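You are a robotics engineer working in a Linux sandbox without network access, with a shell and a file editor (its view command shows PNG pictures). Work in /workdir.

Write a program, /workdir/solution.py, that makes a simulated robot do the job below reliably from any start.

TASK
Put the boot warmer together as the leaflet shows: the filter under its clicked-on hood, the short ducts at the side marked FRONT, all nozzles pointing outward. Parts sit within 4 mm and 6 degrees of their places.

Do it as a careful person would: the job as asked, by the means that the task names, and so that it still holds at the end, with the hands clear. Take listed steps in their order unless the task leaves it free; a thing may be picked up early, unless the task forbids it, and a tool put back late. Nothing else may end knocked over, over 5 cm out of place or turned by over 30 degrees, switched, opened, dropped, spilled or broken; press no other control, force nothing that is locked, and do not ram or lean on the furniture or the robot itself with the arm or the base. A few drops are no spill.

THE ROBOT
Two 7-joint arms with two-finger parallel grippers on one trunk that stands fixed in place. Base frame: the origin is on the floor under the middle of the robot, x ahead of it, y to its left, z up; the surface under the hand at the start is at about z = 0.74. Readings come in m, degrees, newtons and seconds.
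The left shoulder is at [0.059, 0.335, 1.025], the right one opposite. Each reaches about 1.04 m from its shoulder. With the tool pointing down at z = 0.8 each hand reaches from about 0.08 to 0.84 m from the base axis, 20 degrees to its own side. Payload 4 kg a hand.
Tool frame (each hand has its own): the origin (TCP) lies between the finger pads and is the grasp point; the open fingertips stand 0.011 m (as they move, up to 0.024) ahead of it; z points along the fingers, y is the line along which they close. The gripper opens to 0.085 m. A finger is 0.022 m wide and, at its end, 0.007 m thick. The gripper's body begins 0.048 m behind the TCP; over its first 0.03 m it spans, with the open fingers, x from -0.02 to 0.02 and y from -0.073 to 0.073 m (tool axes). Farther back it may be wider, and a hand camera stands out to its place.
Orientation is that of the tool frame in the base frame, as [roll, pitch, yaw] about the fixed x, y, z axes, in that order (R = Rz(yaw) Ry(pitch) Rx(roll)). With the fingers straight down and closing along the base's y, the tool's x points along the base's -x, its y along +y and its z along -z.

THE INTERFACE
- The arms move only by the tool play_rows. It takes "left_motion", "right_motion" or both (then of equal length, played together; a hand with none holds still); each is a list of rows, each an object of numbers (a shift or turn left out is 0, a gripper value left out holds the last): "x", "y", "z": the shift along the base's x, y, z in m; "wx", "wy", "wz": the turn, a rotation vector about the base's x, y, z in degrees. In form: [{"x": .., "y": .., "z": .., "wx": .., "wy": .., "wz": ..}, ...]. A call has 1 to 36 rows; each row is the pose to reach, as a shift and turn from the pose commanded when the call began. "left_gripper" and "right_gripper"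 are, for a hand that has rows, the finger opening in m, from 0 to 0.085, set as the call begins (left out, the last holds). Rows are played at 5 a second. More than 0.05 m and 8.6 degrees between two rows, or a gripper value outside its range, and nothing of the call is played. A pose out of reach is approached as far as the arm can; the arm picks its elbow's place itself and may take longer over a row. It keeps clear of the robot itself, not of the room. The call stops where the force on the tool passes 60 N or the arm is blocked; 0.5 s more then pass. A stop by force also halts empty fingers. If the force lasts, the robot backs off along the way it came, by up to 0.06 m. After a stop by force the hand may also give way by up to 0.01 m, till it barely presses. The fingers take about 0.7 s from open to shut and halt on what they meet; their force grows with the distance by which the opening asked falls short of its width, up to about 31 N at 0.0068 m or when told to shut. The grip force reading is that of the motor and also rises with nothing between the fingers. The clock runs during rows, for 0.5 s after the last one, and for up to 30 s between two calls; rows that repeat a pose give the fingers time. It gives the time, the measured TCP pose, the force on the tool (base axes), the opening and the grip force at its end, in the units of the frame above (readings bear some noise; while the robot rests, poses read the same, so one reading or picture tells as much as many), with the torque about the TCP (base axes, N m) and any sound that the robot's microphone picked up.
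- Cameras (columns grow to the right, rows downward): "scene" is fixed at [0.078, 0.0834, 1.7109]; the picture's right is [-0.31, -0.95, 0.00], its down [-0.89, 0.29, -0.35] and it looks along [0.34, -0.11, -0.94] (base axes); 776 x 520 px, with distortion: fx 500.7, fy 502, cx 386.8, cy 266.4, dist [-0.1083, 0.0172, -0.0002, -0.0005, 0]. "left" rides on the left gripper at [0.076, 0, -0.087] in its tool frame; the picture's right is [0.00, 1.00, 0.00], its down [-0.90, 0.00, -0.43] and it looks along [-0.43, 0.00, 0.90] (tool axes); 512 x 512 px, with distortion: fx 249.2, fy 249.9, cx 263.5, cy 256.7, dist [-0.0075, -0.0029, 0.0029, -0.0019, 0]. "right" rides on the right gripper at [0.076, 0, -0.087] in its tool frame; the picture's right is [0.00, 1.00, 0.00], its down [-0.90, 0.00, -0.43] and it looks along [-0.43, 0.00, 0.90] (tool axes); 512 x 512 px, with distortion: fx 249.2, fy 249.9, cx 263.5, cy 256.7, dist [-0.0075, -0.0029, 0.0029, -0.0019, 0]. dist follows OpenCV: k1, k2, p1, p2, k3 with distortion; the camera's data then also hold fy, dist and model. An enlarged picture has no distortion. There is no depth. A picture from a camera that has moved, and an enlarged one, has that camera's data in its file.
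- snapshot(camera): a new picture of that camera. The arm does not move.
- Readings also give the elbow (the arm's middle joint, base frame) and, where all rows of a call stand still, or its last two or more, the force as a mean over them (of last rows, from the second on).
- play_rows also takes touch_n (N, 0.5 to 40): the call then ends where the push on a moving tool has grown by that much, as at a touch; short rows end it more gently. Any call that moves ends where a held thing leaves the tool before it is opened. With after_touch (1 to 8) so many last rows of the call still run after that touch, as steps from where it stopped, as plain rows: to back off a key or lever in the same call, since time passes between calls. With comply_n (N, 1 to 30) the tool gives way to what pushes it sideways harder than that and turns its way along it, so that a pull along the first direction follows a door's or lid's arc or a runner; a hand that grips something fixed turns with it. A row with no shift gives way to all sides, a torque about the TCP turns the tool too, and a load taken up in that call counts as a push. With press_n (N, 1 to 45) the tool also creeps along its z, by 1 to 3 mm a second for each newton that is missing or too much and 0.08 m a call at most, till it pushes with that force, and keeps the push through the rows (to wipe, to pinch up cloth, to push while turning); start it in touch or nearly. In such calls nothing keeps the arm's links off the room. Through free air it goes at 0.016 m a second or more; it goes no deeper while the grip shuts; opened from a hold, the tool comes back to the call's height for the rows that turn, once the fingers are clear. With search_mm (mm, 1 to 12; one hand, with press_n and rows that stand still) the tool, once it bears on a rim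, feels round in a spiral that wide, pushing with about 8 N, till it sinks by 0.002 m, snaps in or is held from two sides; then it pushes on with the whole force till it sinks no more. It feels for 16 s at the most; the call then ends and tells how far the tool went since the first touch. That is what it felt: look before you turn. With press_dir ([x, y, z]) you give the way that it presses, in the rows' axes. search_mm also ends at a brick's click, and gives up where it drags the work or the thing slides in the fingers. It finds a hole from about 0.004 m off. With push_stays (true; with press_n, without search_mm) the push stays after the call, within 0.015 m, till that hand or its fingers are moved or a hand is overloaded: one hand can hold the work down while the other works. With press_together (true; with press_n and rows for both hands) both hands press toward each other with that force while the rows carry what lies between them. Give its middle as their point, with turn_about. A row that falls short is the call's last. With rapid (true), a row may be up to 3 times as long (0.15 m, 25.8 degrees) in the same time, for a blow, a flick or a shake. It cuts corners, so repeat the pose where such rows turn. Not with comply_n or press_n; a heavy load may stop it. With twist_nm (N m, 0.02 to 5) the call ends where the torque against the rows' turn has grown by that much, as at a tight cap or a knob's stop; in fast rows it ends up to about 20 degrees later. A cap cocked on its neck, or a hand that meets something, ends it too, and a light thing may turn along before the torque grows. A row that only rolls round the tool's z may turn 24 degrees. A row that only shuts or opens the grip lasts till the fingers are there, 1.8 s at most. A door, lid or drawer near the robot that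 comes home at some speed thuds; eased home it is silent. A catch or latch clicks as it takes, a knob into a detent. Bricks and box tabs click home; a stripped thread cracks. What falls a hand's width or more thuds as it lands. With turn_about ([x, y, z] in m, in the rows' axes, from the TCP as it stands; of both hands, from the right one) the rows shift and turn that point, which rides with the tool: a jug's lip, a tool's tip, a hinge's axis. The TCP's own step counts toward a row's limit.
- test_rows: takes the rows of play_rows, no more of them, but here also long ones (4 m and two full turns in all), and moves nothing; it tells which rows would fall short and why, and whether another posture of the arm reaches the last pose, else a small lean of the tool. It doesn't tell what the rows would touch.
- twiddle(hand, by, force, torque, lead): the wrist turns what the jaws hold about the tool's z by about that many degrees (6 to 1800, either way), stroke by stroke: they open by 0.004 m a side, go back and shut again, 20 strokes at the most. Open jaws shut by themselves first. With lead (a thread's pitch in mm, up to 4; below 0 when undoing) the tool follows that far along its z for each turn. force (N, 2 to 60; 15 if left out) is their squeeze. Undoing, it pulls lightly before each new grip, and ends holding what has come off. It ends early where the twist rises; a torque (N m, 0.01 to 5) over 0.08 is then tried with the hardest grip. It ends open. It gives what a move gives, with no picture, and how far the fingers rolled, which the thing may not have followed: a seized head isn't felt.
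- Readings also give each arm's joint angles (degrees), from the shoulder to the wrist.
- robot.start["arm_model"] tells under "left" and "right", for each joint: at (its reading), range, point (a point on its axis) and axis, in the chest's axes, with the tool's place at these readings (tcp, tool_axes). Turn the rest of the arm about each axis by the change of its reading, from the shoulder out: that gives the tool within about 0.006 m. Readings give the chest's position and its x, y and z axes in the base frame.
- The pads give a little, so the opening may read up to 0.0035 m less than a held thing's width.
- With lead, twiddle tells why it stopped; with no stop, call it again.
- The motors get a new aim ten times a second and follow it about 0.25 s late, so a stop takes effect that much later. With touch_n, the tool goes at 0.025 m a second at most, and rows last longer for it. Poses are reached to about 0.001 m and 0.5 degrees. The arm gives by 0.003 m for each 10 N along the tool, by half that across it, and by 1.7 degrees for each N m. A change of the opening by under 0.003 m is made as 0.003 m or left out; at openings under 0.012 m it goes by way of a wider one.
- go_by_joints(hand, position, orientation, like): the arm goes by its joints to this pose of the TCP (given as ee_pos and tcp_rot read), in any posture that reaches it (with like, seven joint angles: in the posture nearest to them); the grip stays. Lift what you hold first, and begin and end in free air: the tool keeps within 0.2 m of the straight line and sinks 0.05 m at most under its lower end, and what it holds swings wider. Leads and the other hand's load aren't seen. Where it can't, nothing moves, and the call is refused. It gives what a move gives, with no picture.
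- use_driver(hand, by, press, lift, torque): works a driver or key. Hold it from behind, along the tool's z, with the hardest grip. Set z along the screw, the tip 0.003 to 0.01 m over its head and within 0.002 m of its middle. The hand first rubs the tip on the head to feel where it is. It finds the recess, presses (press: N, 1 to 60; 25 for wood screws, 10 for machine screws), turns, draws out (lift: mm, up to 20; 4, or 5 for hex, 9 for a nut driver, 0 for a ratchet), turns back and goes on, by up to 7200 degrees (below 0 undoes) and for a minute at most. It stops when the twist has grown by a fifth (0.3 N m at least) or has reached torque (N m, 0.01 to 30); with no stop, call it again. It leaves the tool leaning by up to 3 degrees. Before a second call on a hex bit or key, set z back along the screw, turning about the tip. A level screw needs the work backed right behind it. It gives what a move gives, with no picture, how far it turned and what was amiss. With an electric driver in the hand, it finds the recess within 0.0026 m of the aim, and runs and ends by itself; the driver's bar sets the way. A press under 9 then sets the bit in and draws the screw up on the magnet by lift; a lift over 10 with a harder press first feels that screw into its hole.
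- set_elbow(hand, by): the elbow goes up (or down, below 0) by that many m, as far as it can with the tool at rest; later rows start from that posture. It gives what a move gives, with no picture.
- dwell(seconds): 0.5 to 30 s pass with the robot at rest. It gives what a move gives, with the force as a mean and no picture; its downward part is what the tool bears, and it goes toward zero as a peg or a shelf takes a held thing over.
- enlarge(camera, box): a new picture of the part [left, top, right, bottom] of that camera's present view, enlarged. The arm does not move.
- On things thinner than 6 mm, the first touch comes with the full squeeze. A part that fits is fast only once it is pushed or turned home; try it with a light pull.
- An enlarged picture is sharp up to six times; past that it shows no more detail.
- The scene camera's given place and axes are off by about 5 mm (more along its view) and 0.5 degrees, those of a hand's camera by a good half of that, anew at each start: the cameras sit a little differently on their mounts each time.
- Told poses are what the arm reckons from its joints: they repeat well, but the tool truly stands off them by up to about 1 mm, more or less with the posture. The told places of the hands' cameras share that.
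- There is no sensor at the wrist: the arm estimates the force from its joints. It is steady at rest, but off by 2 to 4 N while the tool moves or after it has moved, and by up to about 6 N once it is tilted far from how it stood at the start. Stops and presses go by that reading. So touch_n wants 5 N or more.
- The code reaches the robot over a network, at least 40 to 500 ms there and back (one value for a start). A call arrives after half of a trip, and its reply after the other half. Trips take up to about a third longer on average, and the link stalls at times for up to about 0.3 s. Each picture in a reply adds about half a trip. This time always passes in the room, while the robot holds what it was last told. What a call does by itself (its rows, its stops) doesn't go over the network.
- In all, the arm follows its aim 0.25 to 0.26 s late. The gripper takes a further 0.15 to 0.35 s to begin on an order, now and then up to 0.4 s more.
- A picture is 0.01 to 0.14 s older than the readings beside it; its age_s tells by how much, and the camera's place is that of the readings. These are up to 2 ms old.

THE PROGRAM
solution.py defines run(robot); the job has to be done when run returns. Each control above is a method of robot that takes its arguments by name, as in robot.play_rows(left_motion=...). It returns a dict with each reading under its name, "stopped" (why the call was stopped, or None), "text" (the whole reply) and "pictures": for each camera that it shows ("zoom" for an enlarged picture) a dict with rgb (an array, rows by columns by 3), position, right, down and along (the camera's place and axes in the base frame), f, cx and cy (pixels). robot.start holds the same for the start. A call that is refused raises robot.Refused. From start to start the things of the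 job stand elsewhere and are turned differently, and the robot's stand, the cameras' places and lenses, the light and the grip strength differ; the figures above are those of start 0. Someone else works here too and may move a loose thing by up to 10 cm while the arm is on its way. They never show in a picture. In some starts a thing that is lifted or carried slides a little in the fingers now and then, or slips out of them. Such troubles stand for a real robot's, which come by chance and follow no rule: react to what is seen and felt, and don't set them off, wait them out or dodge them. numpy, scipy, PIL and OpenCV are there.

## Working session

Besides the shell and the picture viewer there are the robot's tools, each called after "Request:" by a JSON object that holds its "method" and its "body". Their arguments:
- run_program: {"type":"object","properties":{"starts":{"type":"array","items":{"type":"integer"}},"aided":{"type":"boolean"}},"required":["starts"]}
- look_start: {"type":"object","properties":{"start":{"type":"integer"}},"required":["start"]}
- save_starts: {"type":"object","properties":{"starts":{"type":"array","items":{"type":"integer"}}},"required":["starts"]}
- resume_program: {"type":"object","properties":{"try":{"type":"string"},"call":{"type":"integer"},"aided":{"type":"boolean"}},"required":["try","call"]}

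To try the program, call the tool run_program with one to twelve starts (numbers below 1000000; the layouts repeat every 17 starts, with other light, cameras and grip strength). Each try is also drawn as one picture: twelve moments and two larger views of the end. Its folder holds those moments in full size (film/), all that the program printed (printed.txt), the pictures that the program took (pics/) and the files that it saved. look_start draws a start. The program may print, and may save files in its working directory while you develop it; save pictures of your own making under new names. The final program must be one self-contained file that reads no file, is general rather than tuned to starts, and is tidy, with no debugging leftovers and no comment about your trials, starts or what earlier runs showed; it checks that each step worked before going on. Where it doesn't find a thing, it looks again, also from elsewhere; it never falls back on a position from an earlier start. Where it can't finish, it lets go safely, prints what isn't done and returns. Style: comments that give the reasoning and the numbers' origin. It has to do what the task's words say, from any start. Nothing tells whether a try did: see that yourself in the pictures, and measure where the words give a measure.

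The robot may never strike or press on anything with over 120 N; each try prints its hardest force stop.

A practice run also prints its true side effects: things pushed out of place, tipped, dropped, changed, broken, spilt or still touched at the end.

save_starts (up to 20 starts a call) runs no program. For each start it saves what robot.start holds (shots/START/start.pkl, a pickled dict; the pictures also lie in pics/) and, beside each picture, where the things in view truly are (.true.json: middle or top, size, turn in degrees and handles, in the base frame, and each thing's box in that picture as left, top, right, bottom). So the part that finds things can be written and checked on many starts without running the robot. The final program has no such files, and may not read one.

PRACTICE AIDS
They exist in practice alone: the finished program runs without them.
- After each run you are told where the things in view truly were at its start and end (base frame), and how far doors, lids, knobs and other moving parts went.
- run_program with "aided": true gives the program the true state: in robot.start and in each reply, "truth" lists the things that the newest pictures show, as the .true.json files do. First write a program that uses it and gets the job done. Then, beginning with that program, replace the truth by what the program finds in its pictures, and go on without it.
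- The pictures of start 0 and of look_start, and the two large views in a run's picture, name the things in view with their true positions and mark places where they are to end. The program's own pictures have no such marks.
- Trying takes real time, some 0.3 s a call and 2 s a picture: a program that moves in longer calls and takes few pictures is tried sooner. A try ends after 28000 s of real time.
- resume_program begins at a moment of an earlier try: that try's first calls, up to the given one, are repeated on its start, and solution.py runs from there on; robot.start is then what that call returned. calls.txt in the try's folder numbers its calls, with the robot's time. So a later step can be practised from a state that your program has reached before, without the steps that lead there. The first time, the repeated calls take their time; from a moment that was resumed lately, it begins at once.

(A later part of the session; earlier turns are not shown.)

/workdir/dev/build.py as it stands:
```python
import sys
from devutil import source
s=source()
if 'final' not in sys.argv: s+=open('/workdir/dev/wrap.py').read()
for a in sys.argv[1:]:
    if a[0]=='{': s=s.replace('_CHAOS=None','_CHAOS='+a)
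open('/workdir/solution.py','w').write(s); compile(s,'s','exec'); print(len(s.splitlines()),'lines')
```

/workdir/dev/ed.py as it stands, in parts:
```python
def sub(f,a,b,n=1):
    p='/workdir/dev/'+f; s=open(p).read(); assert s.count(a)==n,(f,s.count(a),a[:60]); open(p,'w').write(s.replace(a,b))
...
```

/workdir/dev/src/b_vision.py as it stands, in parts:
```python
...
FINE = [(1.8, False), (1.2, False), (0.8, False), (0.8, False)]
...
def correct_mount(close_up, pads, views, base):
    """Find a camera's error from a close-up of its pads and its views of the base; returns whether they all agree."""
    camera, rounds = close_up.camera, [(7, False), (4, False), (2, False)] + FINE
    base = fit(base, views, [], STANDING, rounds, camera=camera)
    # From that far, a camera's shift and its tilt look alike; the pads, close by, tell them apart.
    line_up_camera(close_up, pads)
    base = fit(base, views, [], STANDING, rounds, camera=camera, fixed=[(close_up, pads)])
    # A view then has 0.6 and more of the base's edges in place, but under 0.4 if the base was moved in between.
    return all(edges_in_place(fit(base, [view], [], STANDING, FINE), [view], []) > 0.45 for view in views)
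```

```bash
cd /workdir/dev && cat > /tmp/e.py <<'EOF'
from ed import *
sub('b_vision.py','''    camera, rounds = close_up.camera, [(7, False), (4, False), (2, False)] + FINE
''','''    # At the stations' range, a mount that is off by twice the usual error displaces the base by 10 mm.
    camera, rounds = close_up.camera, [(12, False), (7, False), (4, False), (2, False)] + FINE
''')
EOF
cat ed.py; PYTHONPATH=.:$PYTHONPATH python3 /tmp/e.py; grep -n -A9 "def correct_mount" src/b_vision.py; timeout 500 python3 t69.py 038_start314159; python3 t69.py 038_start3429
```

```text
def sub(f,a,b,n=1):
    p='/workdir/dev/'+f; s=open(p).read(); assert s.count(a)==n,(f,s.count(a),a[:60]); open(p,'w').write(s.replace(a,b))
def between(f,a,b,new):
    p='/workdir/dev/'+f; s=open(p).read(); assert s.count(a)==1,(f,s.count(a),a[:60]); i=s.index(a); j=s.index(b,i) if b else len(s); open(p,'w').write(s[:i]+new+s[j:])
256:def correct_mount(close_up, pads, views, base):
257-    """Find a camera's error from a close-up of its pads and its views of the base; returns whether they all agree."""
258-    camera, rounds = close_up.camera, [(7, False), (4, False), (2, False)] + FINE
259-    base = fit(base, views, [], STANDING, rounds, camera=camera)
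260-    # From that far, a camera's shift and its tilt look alike; the pads, close by, tell them apart.
261-    line_up_camera(close_up, pads)
262-    base = fit(base, views, [], STANDING, rounds, camera=camera, fixed=[(close_up, pads)])
263-    # A view then has 0.6 and more of the base's edges in place, but under 0.4 if the base was moved in between.
264-    return all(edges_in_place(fit(base, [view], [], STANDING, FINE), [view], []) > 0.45 for view in views)
False [-0.83  4.85 -1.1   0.38  0.79 -1.01] pads 0.61 joint [0.71 0.44 0.55] alone [0.69 0.42 0.61] [array([-0. ,  0.1]), array([ 0.18, -0.11]), array([-0.12, -0.1 ])] [561.66 127.94 770.  ] [559.2  124.92 770.01]
the views of the base do not agree
True [-0.01  4.24 -0.57  0.15  0.57 -0.31] pads 0.75 joint [0.69 0.58 0.65] alone [0.7  0.57 0.64] [array([0.01, 0.01]), array([ 0.09, -0.01]), array([-0.08, -0.03])] [561.59 127.97 770.  ] [557.54 123.61 770.01]
True [ 4.09  4.14  2.95  0.02  0.31 -0.24] pads 0.77 joint [0.74 0.77 0.77] alone [0.82 0.77 0.79] [array([0.22, 0.01]), array([-0.03,  0.06]), array([-0.03, -0.07])] [561.59 127.97 770.  ] [557.41 121.4  770.01]
True [ 0.21  5.2  -2.84 -0.04  0.04  0.19] pads 0.77 joint [0.68 0.72 0.7 ] alone [0.71 0.68 0.78] [array([-0.03, -0.02]), array([0.03, 0.1 ]), array([ 0.01, -0.14])] [538.08 125.5  769.99] [532.87 125.01 769.99]
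True [ 1.04  1.74  7.92 -0.12  0.26 -0.18] pads 0.75 joint [0.83 0.84 0.84] alone [0.87 0.84 0.83] [array([0.02, 0.02]), array([-0.  ,  0.02]), array([-0.01, -0.01])] [538.08 125.5  769.99] [533.27 124.82 770.01]Traceback (most recent call last):
  File "/tmp/e.py", line 2, in <module>
    sub('b_vision.py','''    camera, rounds = close_up.camera, [(7, False), (4, False), (2, False)] + FINE
    ~~~^^^^^^^^^^^^^^^^^^^^^^^^^^^^^^^^^^^^^^^^^^^^^^^^^^^^^^^^^^^^^^^^^^^^^^^^^^^^^^^^^^^^^^^^^^^^^^^^^^^
    ''','''    # At the stations' range, a mount that is off by twice the usual error displaces the base by 10 mm.
    ^^^^^^^^^^^^^^^^^^^^^^^^^^^^^^^^^^^^^^^^^^^^^^^^^^^^^^^^^^^^^^^^^^^^^^^^^^^^^^^^^^^^^^^^^^^^^^^^^^^^^^^^^^^^^^
        camera, rounds = close_up.camera, [(12, False), (7, False), (4, False), (2, False)] + FINE
        ^^^^^^^^^^^^^^^^^^^^^^^^^^^^^^^^^^^^^^^^^^^^^^^^^^^^^^^^^^^^^^^^^^^^^^^^^^^^^^^^^^^^^^^^^^
    ''')
    ^^^^
  File "/workdir/dev/ed.py", line 2, in sub
    p='/workdir/dev/'+f; s=open(p).read(); assert s.count(a)==n,(f,s.count(a),a[:60]); open(p,'w').write(s.replace(a,b))
                           ~~~~^^^
FileNotFoundError: [Errno 2] No such file or directory: '/workdir/dev/b_vision.py'
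```

```bash
cd /workdir/dev && sed -i "s#'b_vision.py'#'src/b_vision.py'#" /tmp/e.py && PYTHONPATH=.:$PYTHONPATH python3 /tmp/e.py && grep -n -A9 "def correct_mount" src/b_vision.py && timeout 500 python3 t69.py 038_start314159 && python3 t69.py 038_start3429
```

```text
256:def correct_mount(close_up, pads, views, base):
257-    """Find a camera's error from a close-up of its pads and its views of the base; returns whether they all agree."""
258-    # At the stations' range, a mount that is off by twice the usual error displaces the base by 10 mm.
259-    camera, rounds = close_up.camera, [(12, False), (7, False), (4, False), (2, False)] + FINE
260-    base = fit(base, views, [], STANDING, rounds, camera=camera)
261-    # From that far, a camera's shift and its tilt look alike; the pads, close by, tell them apart.
262-    line_up_camera(close_up, pads)
263-    base = fit(base, views, [], STANDING, rounds, camera=camera, fixed=[(close_up, pads)])
264-    # A view then has 0.6 and more of the base's edges in place, but under 0.4 if the base was moved in between.
265-    return all(edges_in_place(fit(base, [view], [], STANDING, FINE), [view], []) > 0.45 for view in views)
False [-0.84  4.88 -1.15  0.38  0.79 -1.01] pads 0.63 joint [0.71 0.44 0.56] alone [0.69 0.44 0.6 ] [array([0.  , 0.11]), array([ 0.19, -0.12]), array([-0.11, -0.09])] [561.66 127.94 770.  ] [559.2  124.91 770.01]
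the views of the base do not agree
True [-0.01  4.24 -0.56  0.14  0.57 -0.31] pads 0.74 joint [0.67 0.6  0.66] alone [0.7  0.58 0.65] [array([0.04, 0.02]), array([0.11, 0.01]), array([-0.08, -0.03])] [561.59 127.97 770.  ] [557.54 123.61 770.01]
True [ 4.05  4.15  2.96  0.02  0.32 -0.24] pads 0.77 joint [0.75 0.76 0.76] alone [0.81 0.77 0.8 ] [array([0.21, 0.01]), array([-0.03,  0.07]), array([-0.02, -0.07])] [561.59 127.97 770.  ] [557.41 121.4  770.01]
True [ 0.16  5.25 -2.82 -0.04  0.04  0.18] pads 0.72 joint [0.68 0.73 0.71] alone [0.71 0.67 0.79] [array([-0.04, -0.01]), array([0.02, 0.11]), array([ 0.01, -0.13])] [538.08 125.5  769.99] [532.89 125.02 769.99]
True [ 1.04  1.72  7.88 -0.13  0.26 -0.17] pads 0.76 joint [0.83 0.83 0.82] alone [0.84 0.84 0.82] [array([0.01, 0.01]), array([-0.  ,  0.01]), array([-0.01, -0.  ])] [538.08 125.5  769.99] [533.28 124.82 770.01]
```

```bash
cd /workdir/dev && python3 build.py final && python3 /tmp/lint.py; md5sum ../solution.py; rm -rf src_v11; cp -r src src_v11; cp ../solution.py final_v11.py; grep -n "open(\|pickle\|truth\|_log\|import " ../solution.py; awk 'length>120' ../solution.py | wc -l
```

```text
1857 lines
unused def run
[]
[]
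fd5dff7a282832b978249bd31912673f  ../solution.py
10:import collections
11:import contextlib
12:import copy
13:import functools
14:import heapq
15:import itertools
17:import cv2
18:import numpy as np
19:from scipy import ndimage
20:from scipy.spatial import ConvexHull
21:from scipy.spatial.transform import Rotation
0
```

Request:
{"method": "run_program", "body": {"starts": [7000,7001,7002,7003,7004,7005,7006,7007,7008]}}

```text
start 7000: the program ran to its end; ended at 783 s after 387 calls; force stops 0; side effects: none; picture: runs/039_start7000/film.png
truly, at the start (base frame, m): boot warmer base middle [0.49, -0.009, 0.768], turned -7.0 degrees; long air duct middle [0.474, 0.184, 0.8], turned -38.0 degrees; orange nozzle middle [0.378, 0.138, 0.784], turned -94.0 degrees; long air duct middle [0.484, -0.142, 0.8], turned -58.0 degrees; orange nozzle middle [0.401, -0.186, 0.784], turned -85.0 degrees; short air duct middle [0.547, 0.18, 0.773], turned -70.0 degrees; orange nozzle middle [0.269, 0.144, 0.784], turned -114.0 degrees; short air duct middle [0.496, -0.216, 0.773], turned -90.0 degrees; orange nozzle middle [0.333, -0.279, 0.784], turned -98.0 degrees; charcoal filter middle [0.325, -0.013, 0.765], turned -79.0 degrees; filter hood middle [0.334, -0.111, 0.75], turned -158.0 degrees; boot warmer leaflet middle [0.717, -0.074, 0.873], turned -89.0 degrees; silver stud middle [0.309, -0.385, 0.762], turned -90.0 degrees; red heel stud middle [0.309, -0.43, 0.765], turned -90.0 degrees; short stud block middle [0.309, -0.43, 0.749], turned -90.0 degrees; yellow toe cleat middle [0.309, -0.475, 0.762], turned -90.0 degrees
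truly, at the end (base frame, m): boot warmer base middle [0.49, -0.009, 0.768], turned -7.0 degrees; long air duct middle [0.559, 0.025, 0.84], turned 173.0 degrees; orange nozzle middle [0.561, 0.036, 0.929], turned 173.0 degrees; long air duct middle [0.432, 0.041, 0.84], turned -7.0 degrees; orange nozzle middle [0.547, -0.07, 0.874], turned -7.0 degrees; short air duct middle [0.421, -0.042, 0.813], turned 173.0 degrees; orange nozzle middle [0.433, 0.052, 0.929], turned 173.0 degrees; short air duct middle [0.548, -0.059, 0.813], turned -7.0 degrees; orange nozzle middle [0.42, -0.054, 0.874], turned -7.0 degrees; charcoal filter middle [0.49, -0.008, 0.787], turned -7.0 degrees; filter hood middle [0.49, -0.009, 0.807], turned 173.0 degrees; silver stud middle [0.309, -0.592, 0.762], turned -90.0 degrees; long stud block middle [0.309, -0.66, 0.749], turned -90.0 degrees; yellow toe cleat middle [0.309, -0.475, 0.762], turned -90.0 degrees; red heel stud middle [0.309, -0.43, 0.765], turned -90.0 degrees; short stud block middle [0.309, -0.43, 0.749], turned -90.0 degrees
The boot warmer is put together.

start 7001: the program ran to its end; ended at 988 s after 472 calls; force stops 0; side effects: none; picture: runs/039_start7001/film.png
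truly, at the start (base frame, m): boot warmer base middle [0.596, 0.073, 0.768], turned 134.0 degrees; long air duct middle [0.663, 0.182, 0.8], turned -77.0 degrees; orange nozzle middle [0.448, 0.174, 0.784], turned -76.0 degrees; long air duct middle [0.764, -0.035, 0.8], turned 165.0 degrees; orange nozzle middle [0.693, -0.076, 0.784], turned -147.0 degrees; short air duct middle [0.542, 0.29, 0.773], turned -29.0 degrees; orange nozzle middle [0.343, 0.034, 0.784], turned -27.0 degrees; short air duct middle [0.829, -0.077, 0.773], turned -23.0 degrees; orange nozzle middle [0.557, -0.196, 0.784], turned -83.0 degrees; charcoal filter middle [0.467, -0.111, 0.765], turned -9.0 degrees; filter hood middle [0.468, -0.007, 0.75], turned -61.0 degrees; boot warmer leaflet middle [0.77, 0.29, 0.873], turned -44.0 degrees; silver stud middle [0.774, -0.337, 0.762], turned -45.0 degrees; red heel stud middle [0.805, -0.368, 0.765], turned -45.0 degrees; short stud block middle [0.805, -0.368, 0.749], turned -45.0 degrees
truly, at the end (base frame, m): boot warmer base middle [0.597, 0.073, 0.768], turned 134.0 degrees; long air duct middle [0.522, 0.09, 0.84], turned 134.0 degrees; orange nozzle middle [0.591, 0.156, 0.874], turned 133.0 degrees; long air duct middle [0.61, -0.003, 0.84], turned 134.0 degrees; orange nozzle middle [0.68, 0.063, 0.874], turned 134.0 degrees; short air duct middle [0.583, 0.148, 0.813], turned -47.0 degrees; orange nozzle middle [0.513, 0.081, 0.929], turned -46.0 degrees; short air duct middle [0.671, 0.055, 0.813], turned 134.0 degrees; orange nozzle middle [0.602, -0.011, 0.929], turned -46.0 degrees; charcoal filter middle [0.596, 0.072, 0.787], turned -46.0 degrees; filter hood middle [0.597, 0.073, 0.807], turned 133.0 degrees
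The boot warmer is put together.

start 7002: the program ran to its end; ended at 4568 s after 1383 calls; force stops 0; side effects: none; picture: runs/039_start7002/film.png
truly, at the start (base frame, m): boot warmer base middle [0.493, 0.019, 0.768], turned -98.0 degrees; long air duct middle [0.546, 0.18, 0.8], turned -55.0 degrees; orange nozzle middle [0.397, 0.165, 0.784], turned -88.0 degrees; long air duct middle [0.526, -0.155, 0.8], turned 153.0 degrees; orange nozzle middle [0.331, -0.163, 0.784], turned -35.0 degrees; short air duct middle [0.447, 0.224, 0.773], turned -110.0 degrees; orange nozzle middle [0.276, 0.239, 0.784], turned 40.0 degrees; short air duct middle [0.449, -0.29, 0.773], turned 152.0 degrees; orange nozzle middle [0.316, -0.26, 0.784], turned -101.0 degrees; charcoal filter middle [0.346, 0.079, 0.765], turned 122.0 degrees; filter hood middle [0.34, 0.007, 0.75], turned 106.0 degrees; boot warmer leaflet middle [0.718, 0.047, 0.873], turned -84.0 degrees; silver stud middle [0.309, -0.385, 0.762], turned -90.0 degrees; red heel stud middle [0.309, -0.43, 0.765], turned -90.0 degrees; short stud block middle [0.309, -0.43, 0.749], turned -90.0 degrees; yellow toe cleat middle [0.309, -0.475, 0.762], turned -90.0 degrees
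truly, at the end (base frame, m): boot warmer base middle [0.493, 0.019, 0.768], turned -98.0 degrees; long air duct middle [0.526, -0.05, 0.84], turned 82.0 degrees; orange nozzle middle [0.397, 0.165, 0.784], turned -88.0 degrees; long air duct middle [0.543, 0.077, 0.84], turned 82.0 degrees; orange nozzle middle [0.331, -0.163, 0.784], turned -35.0 degrees; short air duct middle [0.447, 0.224, 0.773], turned -110.0 degrees; orange nozzle middle [0.276, 0.239, 0.784], turned 40.0 degrees; short air duct middle [0.443, -0.039, 0.813], turned -98.0 degrees; orange nozzle middle [0.316, -0.26, 0.784], turned -101.0 degrees; charcoal filter middle [0.493, 0.019, 0.787], turned 82.0 degrees; filter hood middle [0.493, 0.019, 0.807], turned 82.0 degrees; silver stud middle [0.309, -0.592, 0.762], turned -90.0 degrees; long stud block middle [0.309, -0.66, 0.749], turned -90.0 degrees; yellow toe cleat middle [0.309, -0.475, 0.762], turned -90.0 degrees; red heel stud middle [0.309, -0.43, 0.765], turned -90.0 degrees; short stud block middle [0.309, -0.43, 0.749], turned -90.0 degrees
Looking again: something seems to have been moved.
Looking again: something seems to have been moved.
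Looking again: something seems to have been moved.
Looking again: something seems to have been moved.
Looking again: the hood slipped out of the fingers.
Looking again: something seems to have been moved.
Looking again: something seems to have been moved.
Looking again: the right hand did not get through: out of reach.
Looking again: no short duct is to be seen.
Looking again: no short duct is to be seen.
Looking again: no short duct is to be seen.
Looking again: no short duct is to be seen.
Looking again: no short duct is to be seen.
Looking again: no short duct is to be seen.
Looking again: no short duct is to be seen.
Looking again: no short duct is to be seen.
Looking again: no short duct is to be seen.
Looking again: no short duct is to be seen.
Not done: short duct, nozzle, nozzle, nozzle, nozzle, the last check

start 7003: the program ran to its end; ended at 791 s after 390 calls; force stops 0; side effects: none; picture: runs/039_start7003/film.png
truly, at the start (base frame, m): boot warmer base middle [0.557, 0.121, 0.768], turned -85.0 degrees; long air duct middle [0.59, 0.276, 0.8], turned 164.0 degrees; orange nozzle middle [0.378, 0.263, 0.784], turned -64.0 degrees; long air duct middle [0.527, -0.049, 0.8], turned -69.0 degrees; orange nozzle middle [0.435, -0.072, 0.784], turned -93.0 degrees; short air duct middle [0.526, 0.353, 0.773], turned -81.0 degrees; orange nozzle middle [0.372, 0.342, 0.784], turned -67.0 degrees; short air duct middle [0.617, -0.026, 0.773], turned -110.0 degrees; orange nozzle middle [0.338, -0.085, 0.784], turned -118.0 degrees; charcoal filter middle [0.398, 0.189, 0.765], turned -90.0 degrees; filter hood middle [0.315, 0.113, 0.75], turned 13.0 degrees; boot warmer leaflet middle [0.781, 0.024, 0.873], turned -94.0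 degrees; silver stud middle [0.359, -0.285, 0.762], turned -90.0 degrees; red heel stud middle [0.359, -0.33, 0.765], turned -90.0 degrees; short stud block middle [0.359, -0.33, 0.749], turned -90.0 degrees; yellow toe cleat middle [0.359, -0.375, 0.762], turned -90.0 degrees
truly, at the end (base frame, m): boot warmer base middle [0.557, 0.121, 0.768], turned -85.0 degrees; long air duct middle [0.605, 0.061, 0.84], turned -85.0 degrees; orange nozzle middle [0.51, 0.053, 0.874], turned -85.0 degrees; long air duct middle [0.594, 0.189, 0.84], turned -85.0 degrees; orange nozzle middle [0.617, 0.062, 0.929], turned 95.0 degrees; short air duct middle [0.521, 0.054, 0.813], turned -85.0 degrees; orange nozzle middle [0.498, 0.181, 0.874], turned -85.0 degrees; short air duct middle [0.51, 0.181, 0.813], turned 95.0 degrees; orange nozzle middle [0.606, 0.19, 0.929], turned 95.0 degrees; charcoal filter middle [0.558, 0.122, 0.787], turned -85.0 degrees; filter hood middle [0.557, 0.121, 0.807], turned 95.0 degrees; silver stud middle [0.359, -0.493, 0.762], turned -90.0 degrees; long stud block middle [0.359, -0.56, 0.749], turned -90.0 degrees; black riser middle [0.429, -0.77, 0.761], turned -86.0 degrees; yellow toe cleat middle [0.359, -0.375, 0.762], turned -90.0 degrees; dark side brush middle [0.549, -0.805, 0.756], turned -90.0 degrees
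The boot warmer is put together.

start 7004: the program ran to its end; ended at 1176 s after 537 calls; force stops 0; side effects: none; picture: runs/039_start7004/film.png
truly, at the start (base frame, m): boot warmer base middle [0.524, 0.057, 0.768], turned -173.0 degrees; long air duct middle [0.55, 0.181, 0.8], turned -88.0 degrees; orange nozzle middle [0.441, 0.187, 0.784], turned -84.0 degrees; long air duct middle [0.518, -0.12, 0.8], turned -124.0 degrees; orange nozzle middle [0.456, -0.111, 0.784], turned -176.0 degrees; short air duct middle [0.56, 0.283, 0.773], turned -102.0 degrees; orange nozzle middle [0.34, 0.197, 0.784], turned -67.0 degrees; short air duct middle [0.61, -0.128, 0.773], turned -94.0 degrees; orange nozzle middle [0.403, -0.194, 0.784], turned -104.0 degrees; charcoal filter middle [0.354, 0.127, 0.765], turned -59.0 degrees; filter hood middle [0.365, -0.034, 0.75], turned -158.0 degrees; silver stud middle [0.359, -0.335, 0.762], turned -90.0 degrees; red heel stud middle [0.359, -0.38, 0.765], turned -90.0 degrees; short stud block middle [0.359, -0.38, 0.749], turned -90.0 degrees; yellow toe cleat middle [0.359, -0.425, 0.762], turned -90.0 degrees; boot warmer leaflet middle [0.788, 0.0, 0.873], turned -82.0 degrees
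truly, at the end (base frame, m): boot warmer base middle [0.524, 0.057, 0.768], turned -173.0 degrees; long air duct middle [0.465, 0.008, 0.84], turned -173.0 degrees; orange nozzle middle [0.594, 0.011, 0.929], turned 7.0 degrees; long air duct middle [0.593, 0.023, 0.84], turned -173.0 degrees; orange nozzle middle [0.455, 0.104, 0.874], turned -173.0 degrees; short air duct middle [0.456, 0.092, 0.813], turned -173.0 degrees; orange nozzle middle [0.467, -0.004, 0.929], turned 7.0 degrees; short air duct middle [0.583, 0.106, 0.813], turned 7.0 degrees; orange nozzle middle [0.582, 0.118, 0.874], turned -173.0 degrees; charcoal filter middle [0.524, 0.057, 0.787], turned -173.0 degrees; filter hood middle [0.524, 0.057, 0.807], turned -173.0 degrees; silver stud middle [0.359, -0.542, 0.762], turned -90.0 degrees; long stud block middle [0.359, -0.61, 0.749], turned -90.0 degrees; yellow toe cleat middle [0.359, -0.425, 0.762], turned -90.0 degrees; red heel stud middle [0.359, -0.38, 0.765], turned -90.0 degrees; black riser middle [0.429, -0.82, 0.761], turned -86.0 degrees
Looking again: the long duct slipped out of the fingers.
The boot warmer is put together.

start 7005: the program ran to its end; ended at 787 s after 398 calls; force stops 0; side effects: none; picture: runs/039_start7005/film.png
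truly, at the start (base frame, m): boot warmer base middle [0.467, 0.01, 0.768], turned -88.0 degrees; long air duct middle [0.516, 0.168, 0.8], turned -109.0 degrees; orange nozzle middle [0.407, 0.157, 0.784], turned -111.0 degrees; long air duct middle [0.58, -0.148, 0.8], turned 96.0 degrees; orange nozzle middle [0.485, -0.162, 0.784], turned -72.0 degrees; short air duct middle [0.403, 0.233, 0.773], turned -87.0 degrees; orange nozzle middle [0.305, 0.202, 0.784], turned -58.0 degrees; short air duct middle [0.537, -0.283, 0.773], turned -73.0 degrees; orange nozzle middle [0.382, -0.262, 0.784], turned -114.0 degrees; charcoal filter middle [0.285, 0.09, 0.765], turned 158.0 degrees; filter hood middle [0.279, -0.038, 0.75], turned -42.0 degrees; boot warmer leaflet middle [0.746, -0.08, 0.873], turned -87.0 degrees; silver stud middle [0.309, -0.385, 0.762], turned -90.0 degrees; red heel stud middle [0.309, -0.43, 0.765], turned -90.0 degrees; short stud block middle [0.309, -0.43, 0.749], turned -90.0 degrees
truly, at the end (base frame, m): boot warmer base middle [0.467, 0.01, 0.768], turned -88.0 degrees; long air duct middle [0.507, 0.075, 0.84], turned -88.0 degrees; orange nozzle middle [0.412, 0.072, 0.874], turned -89.0 degrees; long air duct middle [0.511, -0.053, 0.84], turned 91.0 degrees; orange nozzle middle [0.415, -0.056, 0.874], turned -89.0 degrees; short air duct middle [0.423, 0.073, 0.813], turned -89.0 degrees; orange nozzle middle [0.519, 0.075, 0.929], turned 92.0 degrees; short air duct middle [0.427, -0.055, 0.813], turned -88.0 degrees; orange nozzle middle [0.522, -0.053, 0.929], turned 91.0 degrees; charcoal filter middle [0.467, 0.01, 0.787], turned -89.0 degrees; filter hood middle [0.467, 0.01, 0.807], turned 92.0 degrees; silver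 stud middle [0.309, -0.593, 0.762], turned -90.0 degrees; long stud block middle [0.309, -0.66, 0.749], turned -90.0 degrees; yellow toe cleat middle [0.309, -0.475, 0.762], turned -90.0 degrees; red heel stud middle [0.309, -0.43, 0.765], turned -90.0 degrees; short stud block middle [0.309, -0.43, 0.749], turned -90.0 degrees
The boot warmer is put together.

start 7006: the program ran to its end; ended at 756 s after 408 calls; force stops 0; side effects: none; picture: runs/039_start7006/film.png
truly, at the start (base frame, m): boot warmer base middle [0.528, 0.06, 0.768], turned -99.0 degrees; long air duct middle [0.617, 0.21, 0.8], turned -116.0 degrees; orange nozzle middle [0.532, 0.23, 0.784], turned -99.0 degrees; long air duct middle [0.628, -0.1, 0.8], turned -110.0 degrees; orange nozzle middle [0.475, -0.092, 0.784], turned -86.0 degrees; short air duct middle [0.599, 0.31, 0.773], turned -116.0 degrees; orange nozzle middle [0.443, 0.238, 0.784], turned -78.0 degrees; short air duct middle [0.535, -0.157, 0.773], turned -53.0 degrees; orange nozzle middle [0.441, -0.228, 0.784], turned 110.0 degrees; charcoal filter middle [0.392, 0.115, 0.765], turned 131.0 degrees; filter hood middle [0.379, 0.005, 0.75], turned 18.0 degrees; silver stud middle [0.359, -0.335, 0.762], turned -90.0 degrees; red heel stud middle [0.359, -0.38, 0.765], turned -90.0 degrees; short stud block middle [0.359, -0.38, 0.749], turned -90.0 degrees; yellow toe cleat middle [0.359, -0.425, 0.762], turned -90.0 degrees; boot warmer leaflet middle [0.787, 0.105, 0.873], turned -95.0 degrees
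truly, at the end (base frame, m): boot warmer base middle [0.528, 0.06, 0.768], turned -99.0 degrees; long air duct middle [0.58, 0.117, 0.84], turned -99.0 degrees; orange nozzle middle [0.591, 0.115, 0.929], turned 81.0 degrees; long air duct middle [0.56, -0.01, 0.84], turned -99.0 degrees; orange nozzle middle [0.572, -0.012, 0.929], turned 81.0 degrees; short air duct middle [0.496, 0.13, 0.813], turned -99.0 degrees; orange nozzle middle [0.466, 0.005, 0.874], turned -99.0 degrees; short air duct middle [0.477, 0.003, 0.813], turned 81.0 degrees; orange nozzle middle [0.484, 0.132, 0.874], turned -99.0 degrees; charcoal filter middle [0.529, 0.06, 0.787], turned 81.0 degrees; filter hood middle [0.528, 0.06, 0.807], turned 81.0 degrees; silver stud middle [0.359, -0.543, 0.762], turned -90.0 degrees; long stud block middle [0.359, -0.61, 0.749], turned -90.0 degrees; yellow toe cleat middle [0.359, -0.425, 0.762], turned -90.0 degrees; red heel stud middle [0.359, -0.38, 0.765], turned -90.0 degrees; black riser middle [0.429, -0.82, 0.761], turned -86.0 degrees
The boot warmer is put together.

start 7007: the program ran to its end; ended at 949 s after 474 calls; force stops 0; side effects: none; picture: runs/039_start7007/film.png
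truly, at the start (base frame, m): boot warmer base middle [0.555, 0.026, 0.768], turned -96.0 degrees; long air duct middle [0.569, 0.202, 0.8], turned -112.0 degrees; orange nozzle middle [0.361, 0.198, 0.784], turned 119.0 degrees; long air duct middle [0.534, -0.133, 0.8], turned -115.0 degrees; orange nozzle middle [0.412, -0.134, 0.784], turned -91.0 degrees; short air duct middle [0.677, 0.286, 0.773], turned -10.0 degrees; orange nozzle middle [0.483, 0.286, 0.784], turned -88.0 degrees; short air duct middle [0.656, -0.139, 0.773], turned -83.0 degrees; orange nozzle middle [0.449, -0.232, 0.784], turned -69.0 degrees; charcoal filter middle [0.418, 0.121, 0.765], turned 43.0 degrees; filter hood middle [0.33, 0.015, 0.75], turned -76.0 degrees; silver stud middle [0.359, -0.335, 0.762], turned -90.0 degrees; red heel stud middle [0.359, -0.38, 0.765], turned -90.0 degrees; short stud block middle [0.359, -0.38, 0.749], turned -90.0 degrees; yellow toe cleat middle [0.359, -0.425, 0.762], turned -90.0 degrees; boot warmer leaflet middle [0.795, -0.027, 0.873], turned -89.0 degrees
truly, at the end (base frame, m): boot warmer base middle [0.555, 0.026, 0.768], turned -96.0 degrees; long air duct middle [0.603, 0.085, 0.84], turned -96.0 degrees; orange nozzle middle [0.509, 0.095, 0.874], turned -96.0 degrees; long air duct middle [0.59, -0.042, 0.84], turned -96.0 degrees; orange nozzle middle [0.494, -0.032, 0.874], turned -96.0 degrees; short air duct middle [0.52, 0.094, 0.813], turned 84.0 degrees; orange nozzle middle [0.615, 0.084, 0.929], turned 84.0 degrees; short air duct middle [0.506, -0.033, 0.813], turned -96.0 degrees; orange nozzle middle [0.602, -0.044, 0.929], turned 84.0 degrees; charcoal filter middle [0.555, 0.025, 0.787], turned 84.0 degrees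; filter hood middle [0.555, 0.026, 0.807], turned -96.0 degrees; silver stud middle [0.359, -0.543, 0.762], turned -90.0 degrees; long stud block middle [0.359, -0.61, 0.749], turned -90.0 degrees; yellow toe cleat middle [0.359, -0.425, 0.762], turned -90.0 degrees; red heel stud middle [0.359, -0.38, 0.765], turned -90.0 degrees; black riser middle [0.429, -0.82, 0.761], turned -86.0 degrees
Looking again: the nozzle slipped out of the fingers.
The boot warmer is put together.

start 7008: the program ran to its end; ended at 2356 s after 1100 calls; force stops 0; side effects: none; picture: runs/039_start7008/film.png
truly, at the start (base frame, m): boot warmer base middle [0.548, -0.091, 0.768], turned 95.0 degrees; long air duct middle [0.575, 0.07, 0.8], turned -53.0 degrees; orange nozzle middle [0.45, 0.089, 0.784], turned 92.0 degrees; long air duct middle [0.603, -0.253, 0.8], turned -124.0 degrees; orange nozzle middle [0.422, -0.284, 0.784], turned 84.0 degrees; short air duct middle [0.541, 0.141, 0.773], turned -66.0 degrees; orange nozzle middle [0.332, 0.08, 0.784], turned -60.0 degrees; short air duct middle [0.589, -0.357, 0.773], turned 140.0 degrees; orange nozzle middle [0.318, -0.286, 0.784], turned -64.0 degrees; charcoal filter middle [0.353, 0.001, 0.765], turned -77.0 degrees; filter hood middle [0.385, -0.108, 0.75], turned -124.0 degrees; silver stud middle [0.359, -0.485, 0.762], turned -90.0 degrees; red heel stud middle [0.359, -0.53, 0.765], turned -90.0 degrees; short stud block middle [0.359, -0.53, 0.749], turned -90.0 degrees; yellow toe cleat middle [0.359, -0.575, 0.762], turned -90.0 degrees; boot warmer leaflet middle [0.769, -0.118, 0.873], turned -85.0 degrees
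truly, at the end (base frame, m): boot warmer base middle [0.549, -0.091, 0.768], turned 95.0 degrees; long air duct middle [0.513, -0.159, 0.84], turned 95.0 degrees; orange nozzle middle [0.489, -0.032, 0.929], turned -85.0 degrees; long air duct middle [0.501, -0.031, 0.84], turned -85.0 degrees; orange nozzle middle [0.596, -0.023, 0.874], turned 95.0 degrees; short air duct middle [0.596, -0.151, 0.813], turned -85.0 degrees; orange nozzle middle [0.501, -0.16, 0.929], turned -85.0 degrees; short air duct middle [0.584, -0.023, 0.813], turned 95.0 degrees; orange nozzle middle [0.608, -0.15, 0.874], turned 95.0 degrees; charcoal filter middle [0.549, -0.091, 0.787], turned -85.0 degrees; filter hood middle [0.549, -0.091, 0.807], turned -84.0 degrees; yellow toe cleat middle [0.359, -0.575, 0.762], turned -90.0 degrees; red heel stud middle [0.359, -0.53, 0.765], turned -90.0 degrees; silver stud middle [0.359, -0.692, 0.762], turned -90.0 degrees; silver stud middle [0.359, -0.485, 0.762], turned -90.0 degrees; short stud block middle [0.359, -0.53, 0.749], turned -90.0 degrees
Looking again: the long duct slipped out of the fingers.
Looking again: the long duct slipped out of the fingers.
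Looking again: the long duct slipped out of the fingers.
Looking again: the long duct slipped out of the fingers.
Looking again: something seems to have been moved.
Looking again: something seems to have been moved.
Looking again: the nozzle slipped out of the fingers.
The boot warmer is put together.
```

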